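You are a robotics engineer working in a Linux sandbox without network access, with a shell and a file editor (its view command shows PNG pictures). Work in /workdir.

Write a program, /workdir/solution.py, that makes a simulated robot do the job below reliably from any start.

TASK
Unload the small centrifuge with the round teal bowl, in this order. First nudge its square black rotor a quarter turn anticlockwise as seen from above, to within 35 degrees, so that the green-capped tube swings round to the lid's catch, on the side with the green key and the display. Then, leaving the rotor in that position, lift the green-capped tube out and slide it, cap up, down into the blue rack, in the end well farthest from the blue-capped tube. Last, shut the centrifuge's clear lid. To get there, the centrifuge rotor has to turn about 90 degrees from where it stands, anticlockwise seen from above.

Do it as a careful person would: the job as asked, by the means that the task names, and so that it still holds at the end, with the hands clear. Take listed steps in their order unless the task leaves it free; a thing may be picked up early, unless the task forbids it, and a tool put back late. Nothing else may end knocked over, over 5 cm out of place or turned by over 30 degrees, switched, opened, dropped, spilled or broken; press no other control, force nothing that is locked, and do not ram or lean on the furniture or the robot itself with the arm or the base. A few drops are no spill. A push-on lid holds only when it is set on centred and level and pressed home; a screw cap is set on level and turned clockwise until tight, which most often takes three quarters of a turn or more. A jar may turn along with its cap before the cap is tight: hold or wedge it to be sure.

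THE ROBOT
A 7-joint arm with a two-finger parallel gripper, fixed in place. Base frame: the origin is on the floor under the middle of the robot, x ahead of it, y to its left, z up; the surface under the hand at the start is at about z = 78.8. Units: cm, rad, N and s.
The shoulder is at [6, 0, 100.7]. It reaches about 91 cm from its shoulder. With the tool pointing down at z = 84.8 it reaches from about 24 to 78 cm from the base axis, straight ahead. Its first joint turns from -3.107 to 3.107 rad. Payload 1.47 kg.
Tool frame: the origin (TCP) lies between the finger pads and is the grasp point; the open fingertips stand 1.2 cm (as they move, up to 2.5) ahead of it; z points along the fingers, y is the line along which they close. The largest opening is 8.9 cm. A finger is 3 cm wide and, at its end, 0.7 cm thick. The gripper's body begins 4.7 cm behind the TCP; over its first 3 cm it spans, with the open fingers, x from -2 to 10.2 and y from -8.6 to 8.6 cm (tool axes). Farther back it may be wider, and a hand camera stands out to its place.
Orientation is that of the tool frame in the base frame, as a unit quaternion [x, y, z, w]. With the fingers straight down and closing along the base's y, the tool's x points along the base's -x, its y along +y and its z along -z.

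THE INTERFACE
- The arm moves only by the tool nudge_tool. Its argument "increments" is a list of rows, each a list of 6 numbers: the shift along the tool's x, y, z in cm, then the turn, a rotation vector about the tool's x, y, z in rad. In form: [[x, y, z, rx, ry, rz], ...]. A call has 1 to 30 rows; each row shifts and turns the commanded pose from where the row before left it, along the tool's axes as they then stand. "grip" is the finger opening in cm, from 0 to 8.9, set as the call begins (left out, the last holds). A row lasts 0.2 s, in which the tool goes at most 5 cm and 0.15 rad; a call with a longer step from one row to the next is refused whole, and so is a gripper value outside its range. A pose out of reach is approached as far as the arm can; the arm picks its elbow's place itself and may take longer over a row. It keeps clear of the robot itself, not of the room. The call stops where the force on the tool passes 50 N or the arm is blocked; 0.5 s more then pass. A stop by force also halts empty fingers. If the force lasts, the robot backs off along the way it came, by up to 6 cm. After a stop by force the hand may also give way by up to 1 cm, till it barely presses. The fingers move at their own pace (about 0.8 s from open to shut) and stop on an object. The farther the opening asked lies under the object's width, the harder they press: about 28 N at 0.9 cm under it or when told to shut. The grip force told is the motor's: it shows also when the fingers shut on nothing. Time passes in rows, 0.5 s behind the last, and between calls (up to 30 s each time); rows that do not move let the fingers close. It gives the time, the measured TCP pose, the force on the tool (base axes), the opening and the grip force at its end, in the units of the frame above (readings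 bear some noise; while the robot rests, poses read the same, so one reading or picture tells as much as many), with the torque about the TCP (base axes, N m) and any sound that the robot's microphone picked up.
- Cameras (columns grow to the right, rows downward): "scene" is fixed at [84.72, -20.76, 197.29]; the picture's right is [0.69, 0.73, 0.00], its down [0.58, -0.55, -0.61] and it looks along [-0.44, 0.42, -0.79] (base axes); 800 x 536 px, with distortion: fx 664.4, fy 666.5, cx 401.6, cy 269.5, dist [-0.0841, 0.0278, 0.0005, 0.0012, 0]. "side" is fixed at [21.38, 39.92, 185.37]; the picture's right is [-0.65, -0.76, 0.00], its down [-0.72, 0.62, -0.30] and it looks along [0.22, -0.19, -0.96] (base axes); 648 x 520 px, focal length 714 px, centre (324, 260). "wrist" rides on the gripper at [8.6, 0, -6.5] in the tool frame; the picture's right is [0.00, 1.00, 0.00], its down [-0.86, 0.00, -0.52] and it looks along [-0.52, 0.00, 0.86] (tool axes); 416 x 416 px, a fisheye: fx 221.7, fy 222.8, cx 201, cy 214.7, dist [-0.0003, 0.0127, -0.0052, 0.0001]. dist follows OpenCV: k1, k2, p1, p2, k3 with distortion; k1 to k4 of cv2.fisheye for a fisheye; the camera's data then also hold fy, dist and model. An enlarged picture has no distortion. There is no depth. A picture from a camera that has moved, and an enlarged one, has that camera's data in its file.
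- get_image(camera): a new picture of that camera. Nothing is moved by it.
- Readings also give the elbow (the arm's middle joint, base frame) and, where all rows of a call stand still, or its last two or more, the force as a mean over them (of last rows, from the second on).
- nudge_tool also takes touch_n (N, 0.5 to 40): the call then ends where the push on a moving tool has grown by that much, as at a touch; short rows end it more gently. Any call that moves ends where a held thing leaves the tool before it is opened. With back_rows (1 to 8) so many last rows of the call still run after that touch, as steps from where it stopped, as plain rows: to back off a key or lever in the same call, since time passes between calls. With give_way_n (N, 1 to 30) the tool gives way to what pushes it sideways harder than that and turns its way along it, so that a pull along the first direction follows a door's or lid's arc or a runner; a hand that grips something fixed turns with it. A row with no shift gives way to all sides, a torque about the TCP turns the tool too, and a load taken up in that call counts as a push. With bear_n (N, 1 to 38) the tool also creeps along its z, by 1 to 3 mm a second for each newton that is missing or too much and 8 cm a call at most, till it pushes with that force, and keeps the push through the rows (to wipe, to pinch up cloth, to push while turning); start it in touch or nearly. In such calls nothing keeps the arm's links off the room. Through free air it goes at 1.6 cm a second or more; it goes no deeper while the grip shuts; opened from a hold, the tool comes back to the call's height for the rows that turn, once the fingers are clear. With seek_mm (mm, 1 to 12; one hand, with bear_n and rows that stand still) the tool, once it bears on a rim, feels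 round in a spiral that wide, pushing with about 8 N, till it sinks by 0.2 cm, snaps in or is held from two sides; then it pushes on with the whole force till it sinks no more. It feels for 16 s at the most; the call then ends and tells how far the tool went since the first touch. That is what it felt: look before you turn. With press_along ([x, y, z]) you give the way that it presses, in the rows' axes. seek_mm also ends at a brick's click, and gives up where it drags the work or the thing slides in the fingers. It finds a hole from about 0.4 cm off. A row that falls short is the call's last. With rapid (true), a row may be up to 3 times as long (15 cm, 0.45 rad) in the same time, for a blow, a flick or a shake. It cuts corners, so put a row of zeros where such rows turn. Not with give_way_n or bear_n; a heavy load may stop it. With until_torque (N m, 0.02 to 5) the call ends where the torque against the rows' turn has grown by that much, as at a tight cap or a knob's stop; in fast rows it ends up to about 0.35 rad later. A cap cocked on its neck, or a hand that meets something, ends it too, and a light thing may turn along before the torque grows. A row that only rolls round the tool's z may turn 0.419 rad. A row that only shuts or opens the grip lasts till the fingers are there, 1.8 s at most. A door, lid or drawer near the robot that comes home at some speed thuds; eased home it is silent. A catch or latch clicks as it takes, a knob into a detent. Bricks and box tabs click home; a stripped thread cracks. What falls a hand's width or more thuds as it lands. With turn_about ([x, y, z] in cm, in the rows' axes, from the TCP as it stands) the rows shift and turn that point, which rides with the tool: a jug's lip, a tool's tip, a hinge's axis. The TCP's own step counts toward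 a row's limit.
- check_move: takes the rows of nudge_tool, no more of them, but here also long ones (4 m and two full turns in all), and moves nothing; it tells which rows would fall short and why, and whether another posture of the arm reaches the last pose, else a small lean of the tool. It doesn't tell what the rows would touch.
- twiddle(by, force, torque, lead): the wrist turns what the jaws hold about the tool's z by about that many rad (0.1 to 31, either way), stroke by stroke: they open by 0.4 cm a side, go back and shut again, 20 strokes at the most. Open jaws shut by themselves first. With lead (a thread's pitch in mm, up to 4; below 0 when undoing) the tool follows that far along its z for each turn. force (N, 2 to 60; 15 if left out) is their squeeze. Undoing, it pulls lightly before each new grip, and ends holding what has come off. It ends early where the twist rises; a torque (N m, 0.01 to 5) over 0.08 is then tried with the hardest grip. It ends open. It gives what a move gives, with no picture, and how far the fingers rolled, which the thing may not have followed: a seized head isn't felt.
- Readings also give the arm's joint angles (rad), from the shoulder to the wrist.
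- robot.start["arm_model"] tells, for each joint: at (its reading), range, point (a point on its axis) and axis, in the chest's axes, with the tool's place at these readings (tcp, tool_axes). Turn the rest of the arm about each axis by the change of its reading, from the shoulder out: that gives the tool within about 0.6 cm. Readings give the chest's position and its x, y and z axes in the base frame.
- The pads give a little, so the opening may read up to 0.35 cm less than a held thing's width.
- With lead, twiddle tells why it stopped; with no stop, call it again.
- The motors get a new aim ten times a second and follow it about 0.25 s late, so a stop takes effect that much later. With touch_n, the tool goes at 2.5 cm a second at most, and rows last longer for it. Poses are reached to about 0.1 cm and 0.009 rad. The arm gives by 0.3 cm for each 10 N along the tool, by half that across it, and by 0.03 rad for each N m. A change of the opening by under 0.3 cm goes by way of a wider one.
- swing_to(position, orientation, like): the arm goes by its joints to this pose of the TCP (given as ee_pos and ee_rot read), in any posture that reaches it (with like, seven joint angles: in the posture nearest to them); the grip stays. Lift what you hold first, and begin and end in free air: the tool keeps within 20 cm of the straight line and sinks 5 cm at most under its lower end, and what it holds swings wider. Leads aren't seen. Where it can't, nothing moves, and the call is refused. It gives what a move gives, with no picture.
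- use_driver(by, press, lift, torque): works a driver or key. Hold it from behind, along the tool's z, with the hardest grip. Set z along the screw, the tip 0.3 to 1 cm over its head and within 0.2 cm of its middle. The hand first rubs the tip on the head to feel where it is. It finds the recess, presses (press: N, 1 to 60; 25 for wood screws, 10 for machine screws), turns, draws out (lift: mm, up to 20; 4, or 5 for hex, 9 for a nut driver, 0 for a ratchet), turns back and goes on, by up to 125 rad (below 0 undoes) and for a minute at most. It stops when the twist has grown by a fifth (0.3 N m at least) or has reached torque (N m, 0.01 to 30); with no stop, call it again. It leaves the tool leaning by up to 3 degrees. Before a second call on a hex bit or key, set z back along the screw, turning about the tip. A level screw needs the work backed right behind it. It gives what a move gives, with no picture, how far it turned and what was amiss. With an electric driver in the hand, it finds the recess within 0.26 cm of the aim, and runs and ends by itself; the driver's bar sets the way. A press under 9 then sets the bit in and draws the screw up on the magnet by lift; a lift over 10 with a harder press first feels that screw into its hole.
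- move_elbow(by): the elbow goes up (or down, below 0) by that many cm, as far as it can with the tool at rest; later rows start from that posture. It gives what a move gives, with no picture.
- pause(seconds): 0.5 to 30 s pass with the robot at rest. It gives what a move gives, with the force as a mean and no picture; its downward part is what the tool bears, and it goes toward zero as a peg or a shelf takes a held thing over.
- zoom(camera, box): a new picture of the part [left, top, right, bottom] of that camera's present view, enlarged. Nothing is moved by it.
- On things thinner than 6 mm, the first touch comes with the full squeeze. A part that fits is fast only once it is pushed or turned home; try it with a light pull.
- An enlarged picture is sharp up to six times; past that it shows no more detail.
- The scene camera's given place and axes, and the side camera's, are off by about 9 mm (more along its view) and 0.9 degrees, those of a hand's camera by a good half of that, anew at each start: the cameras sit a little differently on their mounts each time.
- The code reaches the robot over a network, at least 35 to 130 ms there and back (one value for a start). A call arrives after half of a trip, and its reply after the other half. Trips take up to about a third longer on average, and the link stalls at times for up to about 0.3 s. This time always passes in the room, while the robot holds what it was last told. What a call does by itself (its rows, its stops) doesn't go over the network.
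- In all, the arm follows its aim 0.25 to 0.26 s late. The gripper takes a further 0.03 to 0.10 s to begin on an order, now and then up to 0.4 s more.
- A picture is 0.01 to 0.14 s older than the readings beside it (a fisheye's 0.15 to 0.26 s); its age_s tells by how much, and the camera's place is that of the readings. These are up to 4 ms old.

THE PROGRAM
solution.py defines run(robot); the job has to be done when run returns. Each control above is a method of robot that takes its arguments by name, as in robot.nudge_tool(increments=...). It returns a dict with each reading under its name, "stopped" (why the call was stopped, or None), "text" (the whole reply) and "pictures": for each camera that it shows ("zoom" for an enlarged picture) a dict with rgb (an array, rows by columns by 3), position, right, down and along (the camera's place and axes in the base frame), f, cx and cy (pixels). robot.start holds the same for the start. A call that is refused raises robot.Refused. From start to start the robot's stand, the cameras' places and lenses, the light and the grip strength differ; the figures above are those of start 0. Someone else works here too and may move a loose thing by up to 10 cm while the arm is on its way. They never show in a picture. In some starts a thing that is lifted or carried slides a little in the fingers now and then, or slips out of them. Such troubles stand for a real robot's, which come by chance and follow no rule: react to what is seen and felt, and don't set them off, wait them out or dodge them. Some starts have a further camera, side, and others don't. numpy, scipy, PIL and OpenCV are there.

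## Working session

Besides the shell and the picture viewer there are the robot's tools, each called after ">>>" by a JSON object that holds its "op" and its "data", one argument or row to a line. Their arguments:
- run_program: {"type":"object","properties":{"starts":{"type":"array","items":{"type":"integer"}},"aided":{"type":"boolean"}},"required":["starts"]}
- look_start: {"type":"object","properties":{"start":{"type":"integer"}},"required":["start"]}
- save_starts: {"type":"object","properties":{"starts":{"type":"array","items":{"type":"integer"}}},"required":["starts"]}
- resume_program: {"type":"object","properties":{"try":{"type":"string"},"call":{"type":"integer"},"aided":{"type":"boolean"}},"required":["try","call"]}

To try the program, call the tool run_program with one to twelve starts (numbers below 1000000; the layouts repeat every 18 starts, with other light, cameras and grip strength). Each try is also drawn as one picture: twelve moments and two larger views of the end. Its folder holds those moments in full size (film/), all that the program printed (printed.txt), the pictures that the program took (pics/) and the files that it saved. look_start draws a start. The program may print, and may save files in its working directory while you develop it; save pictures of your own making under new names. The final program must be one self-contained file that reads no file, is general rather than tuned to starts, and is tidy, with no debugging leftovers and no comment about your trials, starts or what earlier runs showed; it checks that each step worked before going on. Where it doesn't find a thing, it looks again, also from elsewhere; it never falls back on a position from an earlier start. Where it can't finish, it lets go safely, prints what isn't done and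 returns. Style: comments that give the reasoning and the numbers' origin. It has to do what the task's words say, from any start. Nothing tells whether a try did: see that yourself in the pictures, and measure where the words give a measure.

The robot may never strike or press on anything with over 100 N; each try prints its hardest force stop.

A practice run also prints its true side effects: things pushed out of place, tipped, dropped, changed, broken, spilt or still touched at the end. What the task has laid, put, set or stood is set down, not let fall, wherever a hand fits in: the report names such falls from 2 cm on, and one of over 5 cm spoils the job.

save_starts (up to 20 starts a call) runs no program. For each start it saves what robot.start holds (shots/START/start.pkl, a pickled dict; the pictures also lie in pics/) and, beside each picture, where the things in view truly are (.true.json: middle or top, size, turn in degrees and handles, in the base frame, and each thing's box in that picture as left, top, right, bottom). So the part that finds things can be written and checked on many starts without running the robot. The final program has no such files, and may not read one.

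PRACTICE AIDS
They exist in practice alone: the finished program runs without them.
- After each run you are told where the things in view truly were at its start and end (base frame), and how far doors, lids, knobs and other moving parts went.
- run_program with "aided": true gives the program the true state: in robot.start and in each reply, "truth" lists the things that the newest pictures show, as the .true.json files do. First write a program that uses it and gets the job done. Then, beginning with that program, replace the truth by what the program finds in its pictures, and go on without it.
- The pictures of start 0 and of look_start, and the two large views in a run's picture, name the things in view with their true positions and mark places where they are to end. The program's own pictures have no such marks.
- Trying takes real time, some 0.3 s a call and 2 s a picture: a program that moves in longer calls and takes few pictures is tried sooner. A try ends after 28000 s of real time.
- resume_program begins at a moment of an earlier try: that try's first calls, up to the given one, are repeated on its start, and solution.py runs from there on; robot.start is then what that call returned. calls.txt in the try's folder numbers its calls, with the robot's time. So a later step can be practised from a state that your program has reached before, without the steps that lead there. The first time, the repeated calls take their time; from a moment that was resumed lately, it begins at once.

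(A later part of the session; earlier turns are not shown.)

>>> {"op": "run_program", "data": {
  "starts": [314159,271828,161803,577215,141421,173205,693147,823543,45678,902117,60606,480020]
}}

```text
start 314159: the program ran to its end; ended at 158 s after 91 calls; force stops 0; side effects: none; picture: runs/032_start314159/film.png
truly, at the start (base frame, cm): centrifuge rotor middle [33.9, 41.0, 85.8], turned to 45.0 degrees (shut 0.0, open 360.0); sample tube middle [31.8, 43.1, 86.9], turned -45.0 degrees; blue rack fourth well top [52.3, 22.7, 79.2], turned -45.0 degrees; centrifuge lid middle [39.7, 46.8, 99.6], turned to 98.8 degrees (shut 0.0, open 100.0); tube cap middle [31.8, 43.1, 89.3], turned -45.0 degrees; centrifuge start key middle [30.1, 32.1, 83.5], slid to -0.0 (shut 0.0, open 0.2)
truly, at the end (base frame, cm): centrifuge rotor middle [33.9, 41.0, 85.8], turned to 138.6 degrees (shut 0.0, open 360.0); sample tube middle [52.3, 22.6, 82.0], turned 1.0 degrees; blue rack fourth well top [52.3, 22.6, 79.2], turned -45.0 degrees; centrifuge lid middle [33.6, 40.7, 91.5], turned to -0.0 degrees (shut 0.0, open 100.0); centrifuge start key middle [30.1, 32.1, 83.5], slid to -0.0 (shut 0.0, open 0.2); tube cap middle [46.8, 28.1, 84.4], turned -45.0 degrees; mini centrifuge middle [32.8, 39.9, 85.2], turned -45.0 degrees; sample tube middle [46.8, 28.1, 82.0], turned -45.0 degrees; tube cap middle [52.3, 22.6, 84.4], turned 1.0 degrees; blue tube rack middle [49.6, 25.3, 80.4], turned -45.0 degrees; mini centrifuge cord middle [32.6, 51.4, 80.2]; mini centrifuge plug middle [34.6, 57.3, 80.9], turned -46.0 degrees; tube cap middle [64.7, 45.9, 85.7], turned -75.0 degrees; narrow tube rack middle [48.1, 57.9, 82.0], turned -45.0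 degrees; tube cap middle [66.4, 47.6, 85.7], turned -50.0 degrees
truly, parts that move: centrifuge rotor turns from 0 (shut) to 360 (open) degrees: 45 at the start, 45 to 138.6 on the way, 138.6 at the end; centrifuge lid turns from 0 (shut) to 100 (open) degrees: 98.8 at the start, -0 to 98.9 on the way, -0 at the end; centrifuge start key slides from 0 (shut) to 2 (open) mm: -0 at the start, -0 to -0 on the way, -0 at the end; side clamp switch turns from 0 (shut) to 24 (open) degrees: -0 at the start, -0 to -0 on the way, -0 at the end; tube clamp switch turns from 0 (shut) to 24 (open) degrees: -0 at the start, -0 to -0 on the way, -0 at the end; clamp jaw slides from 0 (shut) to 7 (open) mm: -0 at the start, -0 to -0 on the way, -0 at the end
Done: the rotor is turned, the tube stands in the rack and the lid is shut.

start 271828: the program ran to its end; ended at 216 s after 154 calls; force stops 0; side effects: none; picture: runs/032_start271828/film.png
truly, at the start (base frame, cm): centrifuge rotor middle [33.9, 41.1, 85.8], turned to 45.0 degrees (shut 0.0, open 360.0); sample tube middle [31.8, 43.1, 86.9], turned -45.0 degrees; blue rack fourth well top [52.2, 22.7, 79.2], turned -45.0 degrees; centrifuge lid middle [39.7, 46.8, 99.6], turned to 98.8 degrees (shut 0.0, open 100.0); tube cap middle [31.8, 43.1, 89.3], turned -45.0 degrees; centrifuge start key middle [30.1, 32.1, 83.5], slid to -0.0 (shut 0.0, open 0.2)
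truly, at the end (base frame, cm): centrifuge rotor middle [33.9, 41.0, 85.8], turned to 134.1 degrees (shut 0.0, open 360.0); sample tube middle [52.2, 22.6, 82.0], turned -6.0 degrees; blue rack fourth well top [52.2, 22.7, 79.2], turned -45.0 degrees; centrifuge lid middle [33.6, 40.7, 91.5], turned to -0.0 degrees (shut 0.0, open 100.0); centrifuge start key middle [30.1, 32.1, 83.5], slid to -0.0 (shut 0.0, open 0.2); tube cap middle [46.7, 28.2, 84.4], turned -45.0 degrees; mini centrifuge middle [32.8, 39.9, 85.2], turned -45.0 degrees; sample tube middle [46.7, 28.2, 82.0], turned -45.0 degrees; tube cap middle [52.2, 22.6, 84.4], turned -6.0 degrees; blue tube rack middle [49.5, 25.4, 80.4], turned -45.0 degrees; mini centrifuge cord middle [32.6, 51.5, 80.2]; mini centrifuge plug middle [34.6, 57.3, 80.9], turned -46.0 degrees; tube cap middle [64.7, 46.0, 85.7], turned -75.0 degrees; narrow tube rack middle [48.1, 57.9, 82.0], turned -45.0 degrees; tube cap middle [66.4, 47.6, 85.7], turned -50.0 degrees
truly, parts that move: centrifuge rotor turns from 0 (shut) to 360 (open) degrees: 45 at the start, 45 to 134.1 on the way, 134.1 at the end; centrifuge lid turns from 0 (shut) to 100 (open) degrees: 98.8 at the start, -0 to 98.9 on the way, -0 at the end; centrifuge start key slides from 0 (shut) to 2 (open) mm: -0 at the start, -0 to -0 on the way, -0 at the end; side clamp switch turns from 0 (shut) to 24 (open) degrees: -0 at the start, -0 to -0 on the way, -0 at the end; tube clamp switch turns from 0 (shut) to 24 (open) degrees: -0 at the start, -0 to -0 on the way, -0 at the end; clamp jaw slides from 0 (shut) to 7 (open) mm: -0 at the start, -0 to -0 on the way, -0 at the end
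Done: the rotor is turned, the tube stands in the rack and the lid is shut.

start 161803: the program ran to its end; ended at 159 s after 97 calls; force stops 0; side effects: none; picture: runs/032_start161803/film.png
truly, at the start (base frame, cm): centrifuge rotor middle [37.5, 44.6, 85.8], turned to 45.0 degrees (shut 0.0, open 360.0); sample tube middle [35.3, 46.7, 86.9], turned -45.0 degrees; blue rack fourth well top [55.8, 26.3, 79.2], turned -45.0 degrees; centrifuge lid middle [43.2, 50.3, 99.6], turned to 98.8 degrees (shut 0.0, open 100.0)
truly, at the end (base frame, cm): centrifuge rotor middle [37.5, 44.6, 85.8], turned to 137.0 degrees (shut 0.0, open 360.0); sample tube middle [55.9, 26.1, 82.0], turned 0.0 degrees; blue rack fourth well top [55.8, 26.1, 79.2], turned -45.0 degrees; centrifuge lid middle [37.1, 44.2, 91.5], turned to -0.0 degrees (shut 0.0, open 100.0); centrifuge start key middle [33.6, 35.7, 83.5], slid to -0.0 (shut 0.0, open 0.2); tube cap middle [50.3, 31.7, 84.4], turned -45.0 degrees; mini centrifuge middle [36.3, 43.5, 85.2], turned -45.0 degrees; sample tube middle [50.3, 31.7, 82.0], turned -45.0 degrees; tube cap middle [55.9, 26.1, 84.4], turned 0.0 degrees; blue tube rack middle [53.1, 28.9, 80.4], turned -45.0 degrees; mini centrifuge cord middle [36.2, 55.0, 80.2]; mini centrifuge plug middle [38.1, 60.8, 80.9], turned -46.0 degrees; tube cap middle [68.2, 49.5, 85.7], turned -75.0 degrees; narrow tube rack middle [51.7, 61.5, 82.0], turned -45.0 degrees
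truly, parts that move: centrifuge rotor turns from 0 (shut) to 360 (open) degrees: 45 at the start, 45 to 137.3 on the way, 137 at the end; centrifuge lid turns from 0 (shut) to 100 (open) degrees: 98.8 at the start, -0 to 98.9 on the way, -0 at the end; centrifuge start key slides from 0 (shut) to 2 (open) mm: -0 at the start, -0 to -0 on the way, -0 at the end; side clamp switch turns from 0 (shut) to 24 (open) degrees: -0 at the start, -0 to -0 on the way, -0 at the end; tube clamp switch turns from 0 (shut) to 24 (open) degrees: -0 at the start, -0 to -0 on the way, -0 at the end; clamp jaw slides from 0 (shut) to 7 (open) mm: -0 at the start, -0 to -0 on the way, -0 at the end
Done: the rotor is turned, the tube stands in the rack and the lid is shut.

start 577215: the program ran to its end; ended at 155 s after 94 calls; force stops 0; side effects: none; picture: runs/032_start577215/film.png
truly, at the start (base frame, cm): centrifuge rotor middle [37.5, 44.6, 85.8], turned to 45.0 degrees (shut 0.0, open 360.0); sample tube middle [35.3, 46.7, 86.9], turned -45.0 degrees; blue rack fourth well top [55.8, 26.3, 79.2], turned -45.0 degrees; centrifuge lid middle [43.2, 50.3, 99.6], turned to 98.8 degrees (shut 0.0, open 100.0)
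truly, at the end (base frame, cm): centrifuge rotor middle [37.5, 44.6, 85.8], turned to 136.2 degrees (shut 0.0, open 360.0); sample tube middle [55.9, 26.3, 82.0], turned -1.0 degrees; blue rack fourth well top [55.9, 26.3, 79.2], turned -44.0 degrees; centrifuge lid middle [37.1, 44.2, 91.5], turned to -0.0 degrees (shut 0.0, open 100.0); centrifuge start key middle [33.6, 35.7, 83.5], slid to -0.0 (shut 0.0, open 0.2); tube cap middle [50.3, 31.8, 84.4], turned -44.0 degrees; mini centrifuge middle [36.3, 43.5, 85.2], turned -45.0 degrees; sample tube middle [50.3, 31.8, 82.0], turned -44.0 degrees; tube cap middle [55.9, 26.3, 84.4], turned -1.0 degrees; blue tube rack middle [53.1, 29.0, 80.4], turned -44.0 degrees; mini centrifuge cord middle [36.2, 55.0, 80.2]; mini centrifuge plug middle [38.1, 60.8, 80.9], turned -46.0 degrees; tube cap middle [68.2, 49.5, 85.7], turned -75.0 degrees; narrow tube rack middle [51.7, 61.5, 82.0], turned -45.0 degrees
truly, parts that move: centrifuge rotor turns from 0 (shut) to 360 (open) degrees: 45 at the start, 45 to 137.3 on the way, 136.2 at the end; centrifuge lid turns from 0 (shut) to 100 (open) degrees: 98.8 at the start, -0 to 98.9 on the way, -0 at the end; centrifuge start key slides from 0 (shut) to 2 (open) mm: -0 at the start, -0 to -0 on the way, -0 at the end; side clamp switch turns from 0 (shut) to 24 (open) degrees: -0 at the start, -0 to -0 on the way, -0 at the end; tube clamp switch turns from 0 (shut) to 24 (open) degrees: -0 at the start, -0 to -0 on the way, -0 at the end; clamp jaw slides from 0 (shut) to 7 (open) mm: -0 at the start, -0 to -0 on the way, -0 at the end
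Done: the rotor is turned, the tube stands in the rack and the lid is shut.

start 141421: the program ran to its end; ended at 154 s after 86 calls; force stops 0; side effects: none; picture: runs/032_start141421/film.png
truly, at the start (base frame, cm): centrifuge rotor middle [33.9, 41.1, 85.8], turned to 45.0 degrees (shut 0.0, open 360.0); sample tube middle [31.8, 43.1, 86.9], turned -45.0 degrees; blue rack fourth well top [52.2, 22.7, 79.2], turned -45.0 degrees; centrifuge lid middle [39.7, 46.8, 99.6], turned to 98.8 degrees (shut 0.0, open 100.0); tube cap middle [31.8, 43.1, 89.3], turned -45.0 degrees; tube cap middle [46.7, 28.2, 84.4], turned -45.0 degrees; centrifuge start key middle [30.1, 32.1, 83.5], slid to -0.0 (shut 0.0, open 0.2)
truly, at the end (base frame, cm): centrifuge rotor middle [33.9, 41.0, 85.8], turned to 134.5 degrees (shut 0.0, open 360.0); sample tube middle [52.3, 22.8, 82.0], turned -3.0 degrees; blue rack fourth well top [52.2, 22.7, 79.2], turned -45.0 degrees; centrifuge lid middle [33.6, 40.7, 91.5], turned to -0.0 degrees (shut 0.0, open 100.0); centrifuge start key middle [30.1, 32.1, 83.5], slid to -0.0 (shut 0.0, open 0.2); tube cap middle [46.7, 28.3, 84.4], turned -45.0 degrees; mini centrifuge middle [32.8, 39.9, 85.2], turned -45.0 degrees; sample tube middle [46.7, 28.3, 82.0], turned -45.0 degrees; tube cap middle [52.3, 22.8, 84.4], turned -3.0 degrees; blue tube rack middle [49.5, 25.5, 80.4], turned -45.0 degrees; mini centrifuge cord middle [32.6, 51.5, 80.2]; mini centrifuge plug middle [34.6, 57.3, 80.9], turned -46.0 degrees; tube cap middle [64.7, 46.0, 85.7], turned -75.0 degrees; narrow tube rack middle [48.1, 57.9, 82.0], turned -45.0 degrees; tube cap middle [66.4, 47.6, 85.7], turned -50.0 degrees
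truly, parts that move: centrifuge rotor turns from 0 (shut) to 360 (open) degrees: 45 at the start, 44.8 to 134.7 on the way, 134.5 at the end; centrifuge lid turns from 0 (shut) to 100 (open) degrees: 98.8 at the start, -0 to 98.9 on the way, -0 at the end; centrifuge start key slides from 0 (shut) to 2 (open) mm: -0 at the start, -0 to -0 on the way, -0 at the end; side clamp switch turns from 0 (shut) to 24 (open) degrees: -0 at the start, -0 to -0 on the way, -0 at the end; tube clamp switch turns from 0 (shut) to 24 (open) degrees: -0 at the start, -0 to -0 on the way, -0 at the end; clamp jaw slides from 0 (shut) to 7 (open) mm: -0 at the start, -0 to -0 on the way, -0 at the end
Done: the rotor is turned, the tube stands in the rack and the lid is shut.

start 173205: the program ran to its end; ended at 167 s after 107 calls; force stops 0; side effects: none; picture: runs/032_start173205/film.png
truly, at the start (base frame, cm): centrifuge rotor middle [37.5, 44.6, 85.8], turned to 45.0 degrees (shut 0.0, open 360.0); blue rack fourth well top [55.8, 26.3, 79.2], turned -45.0 degrees; centrifuge lid middle [43.2, 50.3, 99.6], turned to 98.8 degrees (shut 0.0, open 100.0)
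truly, at the end (base frame, cm): centrifuge rotor middle [37.5, 44.6, 85.8], turned to 135.2 degrees (shut 0.0, open 360.0); sample tube middle [55.8, 26.3, 82.0], turned -1.0 degrees; blue rack fourth well top [55.8, 26.2, 79.2], turned -45.0 degrees; centrifuge lid middle [37.1, 44.2, 91.5], turned to -0.0 degrees (shut 0.0, open 100.0); centrifuge start key middle [33.6, 35.7, 83.5], slid to -0.0 (shut 0.0, open 0.2); tube cap middle [50.3, 31.8, 84.4], turned -45.0 degrees; mini centrifuge middle [36.3, 43.5, 85.2], turned -45.0 degrees; sample tube middle [50.3, 31.8, 82.0], turned -45.0 degrees; tube cap middle [55.8, 26.3, 84.4], turned -1.0 degrees; blue tube rack middle [53.0, 29.0, 80.4], turned -45.0 degrees; mini centrifuge cord middle [36.2, 55.0, 80.2]; mini centrifuge plug middle [38.1, 60.8, 80.9], turned -46.0 degrees; tube cap middle [68.2, 49.5, 85.7], turned -75.0 degrees; narrow tube rack middle [51.7, 61.5, 82.0], turned -45.0 degrees; tube cap middle [69.9, 51.2, 85.7], turned -50.0 degrees
truly, parts that move: centrifuge rotor turns from 0 (shut) to 360 (open) degrees: 45 at the start, 45 to 135.8 on the way, 135.2 at the end; centrifuge lid turns from 0 (shut) to 100 (open) degrees: 98.8 at the start, -0 to 98.9 on the way, -0 at the end; centrifuge start key slides from 0 (shut) to 2 (open) mm: -0 at the start, -0 to -0 on the way, -0 at the end; side clamp switch turns from 0 (shut) to 24 (open) degrees: -0 at the start, -0 to -0 on the way, -0 at the end; tube clamp switch turns from 0 (shut) to 24 (open) degrees: -0 at the start, -0 to -0 on the way, -0 at the end; clamp jaw slides from 0 (shut) to 7 (open) mm: -0 at the start, -0 to -0 on the way, -0 at the end
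Done: the rotor is turned, the tube stands in the rack and the lid is shut.

start 693147: the program ran to its end; ended at 137 s after 77 calls; force stops 0; side effects: none; picture: runs/032_start693147/film.png
truly, at the start (base frame, cm): centrifuge rotor middle [37.5, 37.5, 85.8], turned to 45.0 degrees (shut 0.0, open 360.0); blue rack fourth well top [55.8, 19.2, 79.2], turned -45.0 degrees; centrifuge lid middle [43.2, 43.3, 99.6], turned to 98.8 degrees (shut 0.0, open 100.0)
truly, at the end (base frame, cm): centrifuge rotor middle [37.5, 37.5, 85.8], turned to 134.7 degrees (shut 0.0, open 360.0); sample tube middle [55.8, 19.2, 82.0], turned 3.0 degrees; blue rack fourth well top [55.8, 19.2, 79.2], turned -45.0 degrees; centrifuge lid middle [37.1, 37.2, 91.5], turned to -0.0 degrees (shut 0.0, open 100.0); centrifuge start key middle [33.6, 28.6, 83.5], slid to -0.0 (shut 0.0, open 0.2); tube cap middle [50.3, 24.7, 84.4], turned -45.0 degrees; mini centrifuge middle [36.3, 36.4, 85.2], turned -45.0 degrees; sample tube middle [50.3, 24.7, 82.0], turned -45.0 degrees; tube cap middle [55.8, 19.2, 84.4], turned 3.0 degrees; blue tube rack middle [53.0, 21.9, 80.4], turned -45.0 degrees; mini centrifuge cord middle [36.2, 47.9, 80.2]; mini centrifuge plug middle [38.1, 53.7, 80.9], turned -46.0 degrees; narrow tube rack middle [51.7, 54.4, 82.0], turned -45.0 degrees; tube cap middle [68.2, 42.4, 85.7], turned -75.0 degrees
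truly, parts that move: centrifuge rotor turns from 0 (shut) to 360 (open) degrees: 45 at the start, 44.4 to 135.5 on the way, 134.7 at the end; centrifuge lid turns from 0 (shut) to 100 (open) degrees: 98.8 at the start, -0 to 98.9 on the way, -0 at the end; centrifuge start key slides from 0 (shut) to 2 (open) mm: -0 at the start, -0 to -0 on the way, -0 at the end; side clamp switch turns from 0 (shut) to 24 (open) degrees: -0 at the start, -0 to -0 on the way, -0 at the end; tube clamp switch turns from 0 (shut) to 24 (open) degrees: -0 at the start, -0 to -0 on the way, -0 at the end; clamp jaw slides from 0 (shut) to 7 (open) mm: -0 at the start, -0 to -0 on the way, -0 at the end
Done: the rotor is turned, the tube stands in the rack and the lid is shut.

start 823543: the program ran to its end; ended at 152 s after 90 calls; force stops 0; side effects: none; picture: runs/032_start823543/film.png
truly, at the start (base frame, cm): centrifuge rotor middle [37.5, 44.6, 85.8], turned to 45.0 degrees (shut 0.0, open 360.0); sample tube middle [35.4, 46.7, 86.9], turned -45.0 degrees; blue rack fourth well top [55.8, 26.2, 79.2], turned -45.0 degrees; centrifuge lid middle [43.2, 50.3, 99.6], turned to 98.8 degrees (shut 0.0, open 100.0)
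truly, at the end (base frame, cm): centrifuge rotor middle [37.5, 44.6, 85.8], turned to 134.0 degrees (shut 0.0, open 360.0); sample tube middle [55.7, 26.2, 82.0], turned -5.0 degrees; blue rack fourth well top [55.7, 26.2, 79.2], turned -45.0 degrees; centrifuge lid middle [37.1, 44.2, 91.5], turned to -0.0 degrees (shut 0.0, open 100.0); centrifuge start key middle [33.7, 35.7, 83.5], slid to -0.0 (shut 0.0, open 0.2); tube cap middle [50.3, 31.8, 84.4], turned -45.0 degrees; mini centrifuge middle [36.3, 43.4, 85.2], turned -45.0 degrees; sample tube middle [50.3, 31.8, 82.0], turned -45.0 degrees; tube cap middle [55.7, 26.2, 84.4], turned -5.0 degrees; blue tube rack middle [53.0, 29.0, 80.4], turned -45.0 degrees; mini centrifuge cord middle [36.2, 55.0, 80.2]; mini centrifuge plug middle [38.1, 60.8, 80.9], turned -46.0 degrees; tube cap middle [68.3, 49.5, 85.7], turned -75.0 degrees; narrow tube rack middle [51.7, 61.4, 82.0], turned -45.0 degrees
truly, parts that move: centrifuge rotor turns from 0 (shut) to 360 (open) degrees: 45 at the start, 44.2 to 134 on the way, 134 at the end; centrifuge lid turns from 0 (shut) to 100 (open) degrees: 98.8 at the start, -0 to 98.9 on the way, -0 at the end; centrifuge start key slides from 0 (shut) to 2 (open) mm: -0 at the start, -0 to -0 on the way, -0 at the end; side clamp switch turns from 0 (shut) to 24 (open) degrees: -0 at the start, -0 to -0 on the way, -0 at the end; tube clamp switch turns from 0 (shut) to 24 (open) degrees: -0 at the start, -0 to -0 on the way, -0 at the end; clamp jaw slides from 0 (shut) to 7 (open) mm: -0 at the start, -0 to -0 on the way, -0 at the end
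Done: the rotor is turned, the tube stands in the rack and the lid is shut.

start 45678: the program ran to its end; ended at 139 s after 79 calls; force stops 0; side effects: none; picture: runs/032_start45678/film.png
truly, at the start (base frame, cm): centrifuge rotor middle [33.9, 41.1, 85.8], turned to 45.0 degrees (shut 0.0, open 360.0); sample tube middle [31.8, 43.1, 86.9], turned -45.0 degrees; blue rack fourth well top [52.2, 22.7, 79.2], turned -45.0 degrees; centrifuge lid middle [39.7, 46.8, 99.6], turned to 98.8 degrees (shut 0.0, open 100.0)
truly, at the end (base frame, cm): centrifuge rotor middle [33.9, 41.0, 85.8], turned to 134.6 degrees (shut 0.0, open 360.0); sample tube middle [52.3, 22.8, 82.0], turned -3.0 degrees; blue rack fourth well top [52.2, 22.7, 79.2], turned -45.0 degrees; centrifuge lid middle [33.6, 40.7, 91.5], turned to -0.0 degrees (shut 0.0, open 100.0); centrifuge start key middle [30.1, 32.1, 83.5], slid to -0.0 (shut 0.0, open 0.2); tube cap middle [46.7, 28.2, 84.4], turned -45.0 degrees; mini centrifuge middle [32.8, 39.9, 85.2], turned -45.0 degrees; sample tube middle [46.7, 28.2, 82.0], turned -45.0 degrees; tube cap middle [52.3, 22.8, 84.4], turned -3.0 degrees; blue tube rack middle [49.5, 25.5, 80.4], turned -45.0 degrees; mini centrifuge cord middle [32.6, 51.5, 80.2]; mini centrifuge plug middle [34.6, 57.3, 80.9], turned -46.0 degrees; tube cap middle [64.7, 46.0, 85.7], turned -75.0 degrees; narrow tube rack middle [48.1, 57.9, 82.0], turned -45.0 degrees; tube cap middle [66.4, 47.6, 85.7], turned -50.0 degrees
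truly, parts that move: centrifuge rotor turns from 0 (shut) to 360 (open) degrees: 45 at the start, 45 to 135.3 on the way, 134.6 at the end; centrifuge lid turns from 0 (shut) to 100 (open) degrees: 98.8 at the start, -0 to 98.9 on the way, -0 at the end; centrifuge start key slides from 0 (shut) to 2 (open) mm: -0 at the start, -0 to -0 on the way, -0 at the end; side clamp switch turns from 0 (shut) to 24 (open) degrees: -0 at the start, -0 to -0 on the way, -0 at the end; tube clamp switch turns from 0 (shut) to 24 (open) degrees: -0 at the start, -0 to -0 on the way, -0 at the end; clamp jaw slides from 0 (shut) to 7 (open) mm: -0 at the start, -0 to -0 on the way, -0 at the end
Done: the rotor is turned, the tube stands in the rack and the lid is shut.

start 902117: the program ran to its end; ended at 168 s after 102 calls; force stops 0; side effects: none; picture: runs/032_start902117/film.png
truly, at the start (base frame, cm): centrifuge rotor middle [33.9, 41.1, 85.8], turned to 45.0 degrees (shut 0.0, open 360.0); sample tube middle [31.8, 43.1, 86.9], turned -45.0 degrees; blue rack fourth well top [52.2, 22.7, 79.2], turned -45.0 degrees; centrifuge lid middle [39.7, 46.8, 99.6], turned to 98.8 degrees (shut 0.0, open 100.0)
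truly, at the end (base frame, cm): centrifuge rotor middle [33.9, 41.0, 85.8], turned to 136.7 degrees (shut 0.0, open 360.0); sample tube middle [52.3, 22.8, 82.0], turned 0.0 degrees; blue rack fourth well top [52.3, 22.8, 79.2], turned -45.0 degrees; centrifuge lid middle [33.6, 40.7, 91.5], turned to -0.0 degrees (shut 0.0, open 100.0); centrifuge start key middle [30.1, 32.1, 83.5], slid to -0.0 (shut 0.0, open 0.2); tube cap middle [46.7, 28.3, 84.4], turned -45.0 degrees; mini centrifuge middle [32.8, 39.9, 85.2], turned -45.0 degrees; sample tube middle [46.7, 28.3, 82.0], turned -45.0 degrees; tube cap middle [52.3, 22.8, 84.4], turned 0.0 degrees; blue tube rack middle [49.5, 25.5, 80.4], turned -45.0 degrees; mini centrifuge cord middle [32.6, 51.5, 80.2]; mini centrifuge plug middle [34.6, 57.3, 80.9], turned -46.0 degrees; tube cap middle [64.7, 46.0, 85.7], turned -75.0 degrees; narrow tube rack middle [48.1, 57.9, 82.0], turned -45.0 degrees; tube cap middle [66.4, 47.6, 85.7], turned -50.0 degrees
truly, parts that move: centrifuge rotor turns from 0 (shut) to 360 (open) degrees: 45 at the start, 45 to 138.1 on the way, 136.7 at the end; centrifuge lid turns from 0 (shut) to 100 (open) degrees: 98.8 at the start, -0 to 98.9 on the way, -0 at the end; centrifuge start key slides from 0 (shut) to 2 (open) mm: -0 at the start, -0 to -0 on the way, -0 at the end; side clamp switch turns from 0 (shut) to 24 (open) degrees: -0 at the start, -0 to -0 on the way, -0 at the end; tube clamp switch turns from 0 (shut) to 24 (open) degrees: -0 at the start, -0 to -0 on the way, -0 at the end; clamp jaw slides from 0 (shut) to 7 (open) mm: -0 at the start, -0 to -0 on the way, -0 at the end
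Done: the rotor is turned, the tube stands in the rack and the lid is shut.

start 60606: the program ran to its end; ended at 175 s after 104 calls; force stops 0; side effects: none; picture: runs/032_start60606/film.png
truly, at the start (base frame, cm): centrifuge rotor middle [37.5, 37.5, 85.8], turned to 45.0 degrees (shut 0.0, open 360.0); sample tube middle [35.4, 39.6, 86.9], turned -45.0 degrees; blue rack fourth well top [55.8, 19.2, 79.2], turned -45.0 degrees; centrifuge lid middle [43.2, 43.3, 99.6], turned to 98.8 degrees (shut 0.0, open 100.0)
truly, at the end (base frame, cm): centrifuge rotor middle [37.5, 37.5, 85.8], turned to 132.2 degrees (shut 0.0, open 360.0); sample tube middle [55.7, 19.2, 82.0], turned 0.0 degrees; blue rack fourth well top [55.7, 19.1, 79.2], turned -45.0 degrees; centrifuge lid middle [37.1, 37.2, 91.5], turned to -0.0 degrees (shut 0.0, open 100.0); centrifuge start key middle [33.7, 28.6, 83.5], slid to -0.0 (shut 0.0, open 0.2); tube cap middle [50.2, 24.7, 84.4], turned -46.0 degrees; mini centrifuge middle [36.3, 36.4, 85.2], turned -45.0 degrees; sample tube middle [50.2, 24.7, 82.0], turned -46.0 degrees; tube cap middle [55.7, 19.2, 84.4], turned 0.0 degrees; blue tube rack middle [53.0, 21.9, 80.4], turned -45.0 degrees; mini centrifuge cord middle [36.2, 47.9, 80.2]; mini centrifuge plug middle [38.1, 53.7, 80.9], turned -46.0 degrees; narrow tube rack middle [51.7, 54.4, 82.0], turned -45.0 degrees; tube cap middle [68.3, 42.4, 85.7], turned -75.0 degrees
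truly, parts that move: centrifuge rotor turns from 0 (shut) to 360 (open) degrees: 45 at the start, 44.6 to 132.2 on the way, 132.2 at the end; centrifuge lid turns from 0 (shut) to 100 (open) degrees: 98.8 at the start, -0 to 98.9 on the way, -0 at the end; centrifuge start key slides from 0 (shut) to 2 (open) mm: -0 at the start, -0 to -0 on the way, -0 at the end; side clamp switch turns from 0 (shut) to 24 (open) degrees: -0 at the start, -0 to -0 on the way, -0 at the end; tube clamp switch turns from 0 (shut) to 24 (open) degrees: -0 at the start, -0 to -0 on the way, -0 at the end; clamp jaw slides from 0 (shut) to 7 (open) mm: -0 at the start, -0 to -0 on the way, -0 at the end
Done: the rotor is turned, the tube stands in the rack and the lid is shut.

start 480020: the program ran to its end; ended at 143 s after 84 calls; force stops 0; side effects: none; picture: runs/032_start480020/film.png
truly, at the start (base frame, cm): centrifuge rotor middle [33.9, 41.1, 85.8], turned to 45.0 degrees (shut 0.0, open 360.0); sample tube middle [31.8, 43.1, 86.9], turned -45.0 degrees; blue rack fourth well top [52.2, 22.7, 79.2], turned -45.0 degrees; centrifuge lid middle [39.7, 46.8, 99.6], turned to 98.8 degrees (shut 0.0, open 100.0); tube cap middle [31.8, 43.1, 89.3], turned -45.0 degrees; tube cap middle [46.7, 28.2, 84.4], turned -45.0 degrees; centrifuge start key middle [30.1, 32.1, 83.5], slid to -0.0 (shut 0.0, open 0.2); sample tube middle [46.7, 28.2, 82.0], turned -45.0 degrees; mini centrifuge middle [32.8, 39.9, 85.2], turned -45.0 degrees; blue tube rack middle [49.5, 25.5, 80.4], turned -45.0 degrees
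truly, at the end (base frame, cm): centrifuge rotor middle [33.9, 41.0, 85.8], turned to 135.5 degrees (shut 0.0, open 360.0); sample tube middle [52.3, 22.6, 82.0], turned -3.0 degrees; blue rack fourth well top [52.3, 22.7, 79.2], turned -45.0 degrees; centrifuge lid middle [33.6, 40.7, 91.5], turned to -0.0 degrees (shut 0.0, open 100.0); centrifuge start key middle [30.1, 32.1, 83.5], slid to -0.0 (shut 0.0, open 0.2); tube cap middle [46.8, 28.2, 84.4], turned -45.0 degrees; mini centrifuge middle [32.8, 39.9, 85.2], turned -45.0 degrees; sample tube middle [46.8, 28.2, 82.0], turned -45.0 degrees; tube cap middle [52.3, 22.6, 84.4], turned -3.0 degrees; blue tube rack middle [49.5, 25.4, 80.4], turned -45.0 degrees; mini centrifuge cord middle [32.6, 51.5, 80.2]; mini centrifuge plug middle [34.6, 57.3, 80.9], turned -46.0 degrees; tube cap middle [64.7, 46.0, 85.7], turned -75.0 degrees; narrow tube rack middle [48.1, 57.9, 82.0], turned -45.0 degrees; tube cap middle [66.4, 47.6, 85.7], turned -50.0 degrees
truly, parts that move: centrifuge rotor turns from 0 (shut) to 360 (open) degrees: 45 at the start, 45 to 135.8 on the way, 135.5 at the end; centrifuge lid turns from 0 (shut) to 100 (open) degrees: 98.8 at the start, -0 to 98.9 on the way, -0 at the end; centrifuge start key slides from 0 (shut) to 2 (open) mm: -0 at the start, -0 to -0 on the way, -0 at the end; side clamp switch turns from 0 (shut) to 24 (open) degrees: -0 at the start, -0 to -0 on the way, -0 at the end; tube clamp switch turns from 0 (shut) to 24 (open) degrees: -0 at the start, -0 to -0 on the way, -0 at the end; clamp jaw slides from 0 (shut) to 7 (open) mm: -0 at the start, -0 to -0 on the way, -0 at the end
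Done: the rotor is turned, the tube stands in the rack and the lid is shut.
```

View /workdir/runs/032_start271828/film.png

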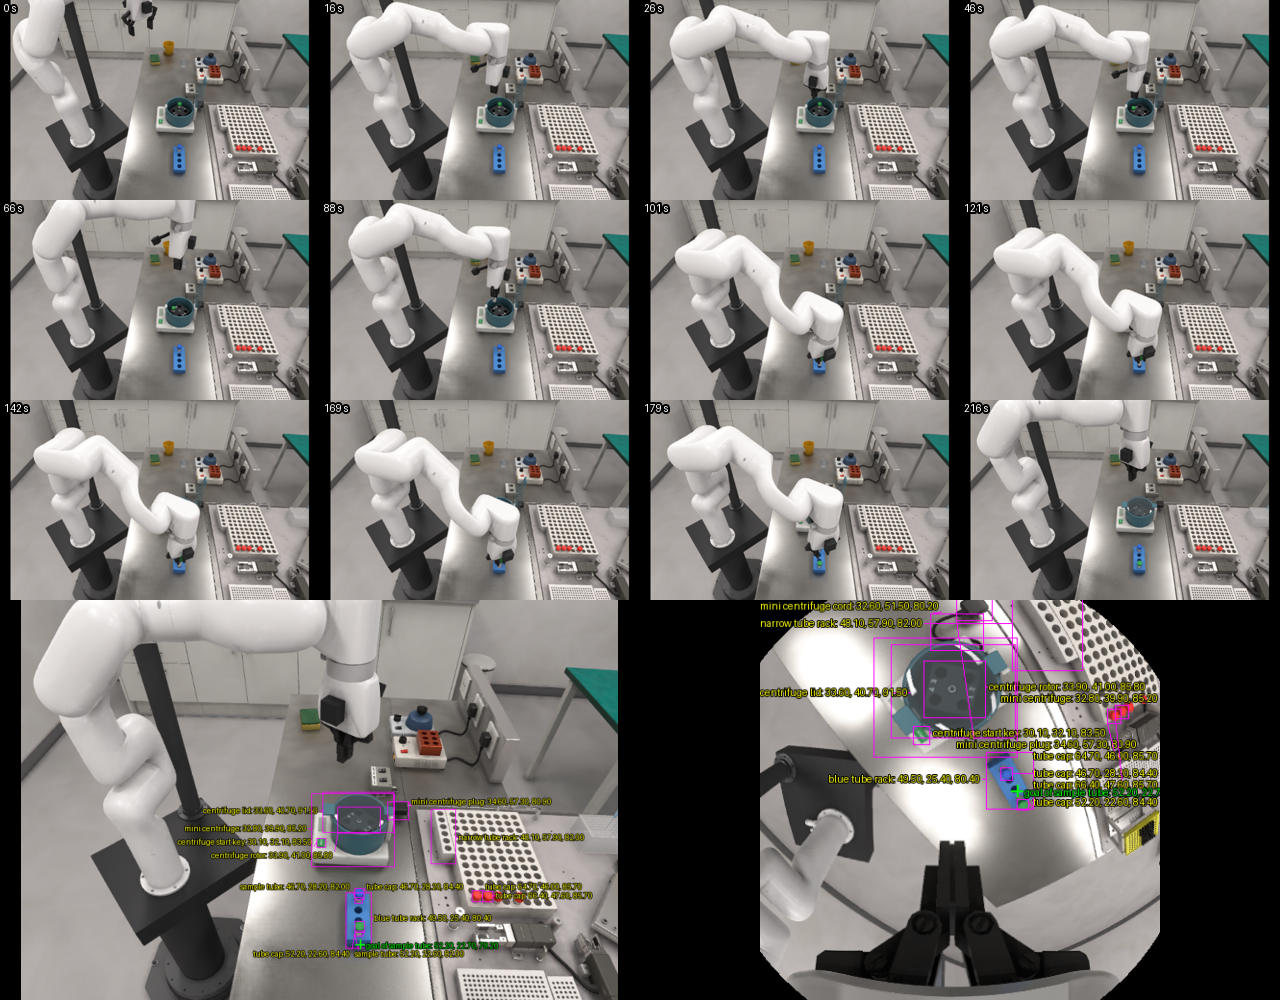

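```bash
cd /workdir && for d in runs/032_*; do echo $d $(awk '{printf "%s", ($4=="zoom"?"Z":($4=="get_image"?"I":"."))}' $d/calls.txt); done; ls runs/032_start271828/pics/*.png | tr '\n' ' ' | sed 's#runs/032_start271828/pics/##g'
```

```text
runs/032_start141421 I.IZZ..Z..ZZ......ZI......IZZ....Z.....Z....IZZ.ZZ..........Z...IZZI...IZZZ..........Z
runs/032_start161803 I.IZZ..Z..ZZ........ZII......IZZ.....Z.....Z......IZZ.ZZ....Z..ZZ........Z..IZZI....IZZZ........Z
runs/032_start173205 I.I..IZZ....Z....ZZ.......ZI.....IZZ......Z.......Z......IZZ.ZZ........Z..ZZ.....Z..IZZII....IZZZ.........Z
runs/032_start271828 I..IZZ...Z....ZZ..........ZI......IZZ......Z.......Z.....IZZ.ZZ.....Z..ZZ....Z...ZZ...........Z..ZZ...Z..ZZ.....Z...ZZ........Z...IZZII....IZZZ..........Z
runs/032_start314159 I..IZZ...Z...ZZ........ZI.....IZZ......Z........Z....IZZ.ZZ.....Z..IZZII....IZZZ..........Z
runs/032_start45678 I.I..IZZ...Z..ZZ.......ZI....IZZ...Z.....Z....IZZ.ZZ....Z..IZZII...IZZZ.......Z
runs/032_start480020 I.IZZ...Z....ZZ.......ZI.....IZZ.....Z.......Z......IZZ.ZZ...Z..IZZI....IZZZ.......Z
runs/032_start577215 I.IZZ...Z....ZZ..........ZI.....IZZ.....Z........Z......IZZ.ZZ.....Z...IZZII...IZZZ..........Z
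runs/032_start60606 I..IZZ....Z....ZZ.........ZI......IZZ......Z........Z......IZZ.ZZ.............Z...IZZII....IZZZ........Z
runs/032_start693147 I.IZZ...Z...ZZ......ZI.....IZZ...Z.....Z....IZZ.ZZ...Z..IZZI..I.IZZZ........Z
runs/032_start823543 I..IZZ....Z...ZZ........ZI......IZZ.....Z......Z......IZZ.ZZ.....Z...IZZII...IZZZ........Z
runs/032_start902117 I..IZZ....Z...ZZ.........ZI......IZZ......Z........Z......IZZ.ZZ...........Z...IZZII...IZZZ..........Z
000_scene.png 000_side.png 000_wrist.png 001_scene.png 004_wrist.png 005_zoom.png 006_zoom.png 012_zoom.png 018_zoom.png 019_zoom.png 033_zoom.png 034_scene.png 043_wrist.png 044_zoom.png 045_zoom.png 054_zoom.png 064_zoom.png 071_wrist.png 072_zoom.png 073_zoom.png 076_zoom.png 077_zoom.png 084_zoom.png 087_zoom.png 088_zoom.png 094_zoom.png 099_zoom.png 100_zoom.png 114_zoom.png 117_zoom.png 118_zoom.png 123_zoom.png 126_zoom.png 127_zoom.png 134_zoom.png 139_zoom.png 140_zoom.png 150_zoom.png 155_wrist.png 156_zoom.png 157_zoom.png 158_scene.png 159_side.png 164_wrist.png 165_zoom.png 166_zoom.png 167_zoom.png 180_zoom.png 
```

```bash
cd /workdir && python3 - <<'EOF'
import glob,cv2,numpy as np
ims=[]
for d in sorted(glob.glob('runs/032_*')):
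    z=sorted(glob.glob(d+'/pics/*_zoom.png'))
    w=sorted(glob.glob(d+'/pics/*_wrist.png'))
    # last zoom = lid check; the rack check is the zoom two after the last-but-one wrist picture over the rack
    ims.append(np.hstack([cv2.resize(cv2.imread(p),(200,200)) for p in (z[-5],z[-1])]))
cv2.imwrite('/tmp/m.png',np.vstack([np.hstack(ims[i:i+3]) for i in range(0,12,3)]))
EOF
md5sum solution.py
```

```text
89c31266b8db70dd484dea4b235a5367  solution.py
```

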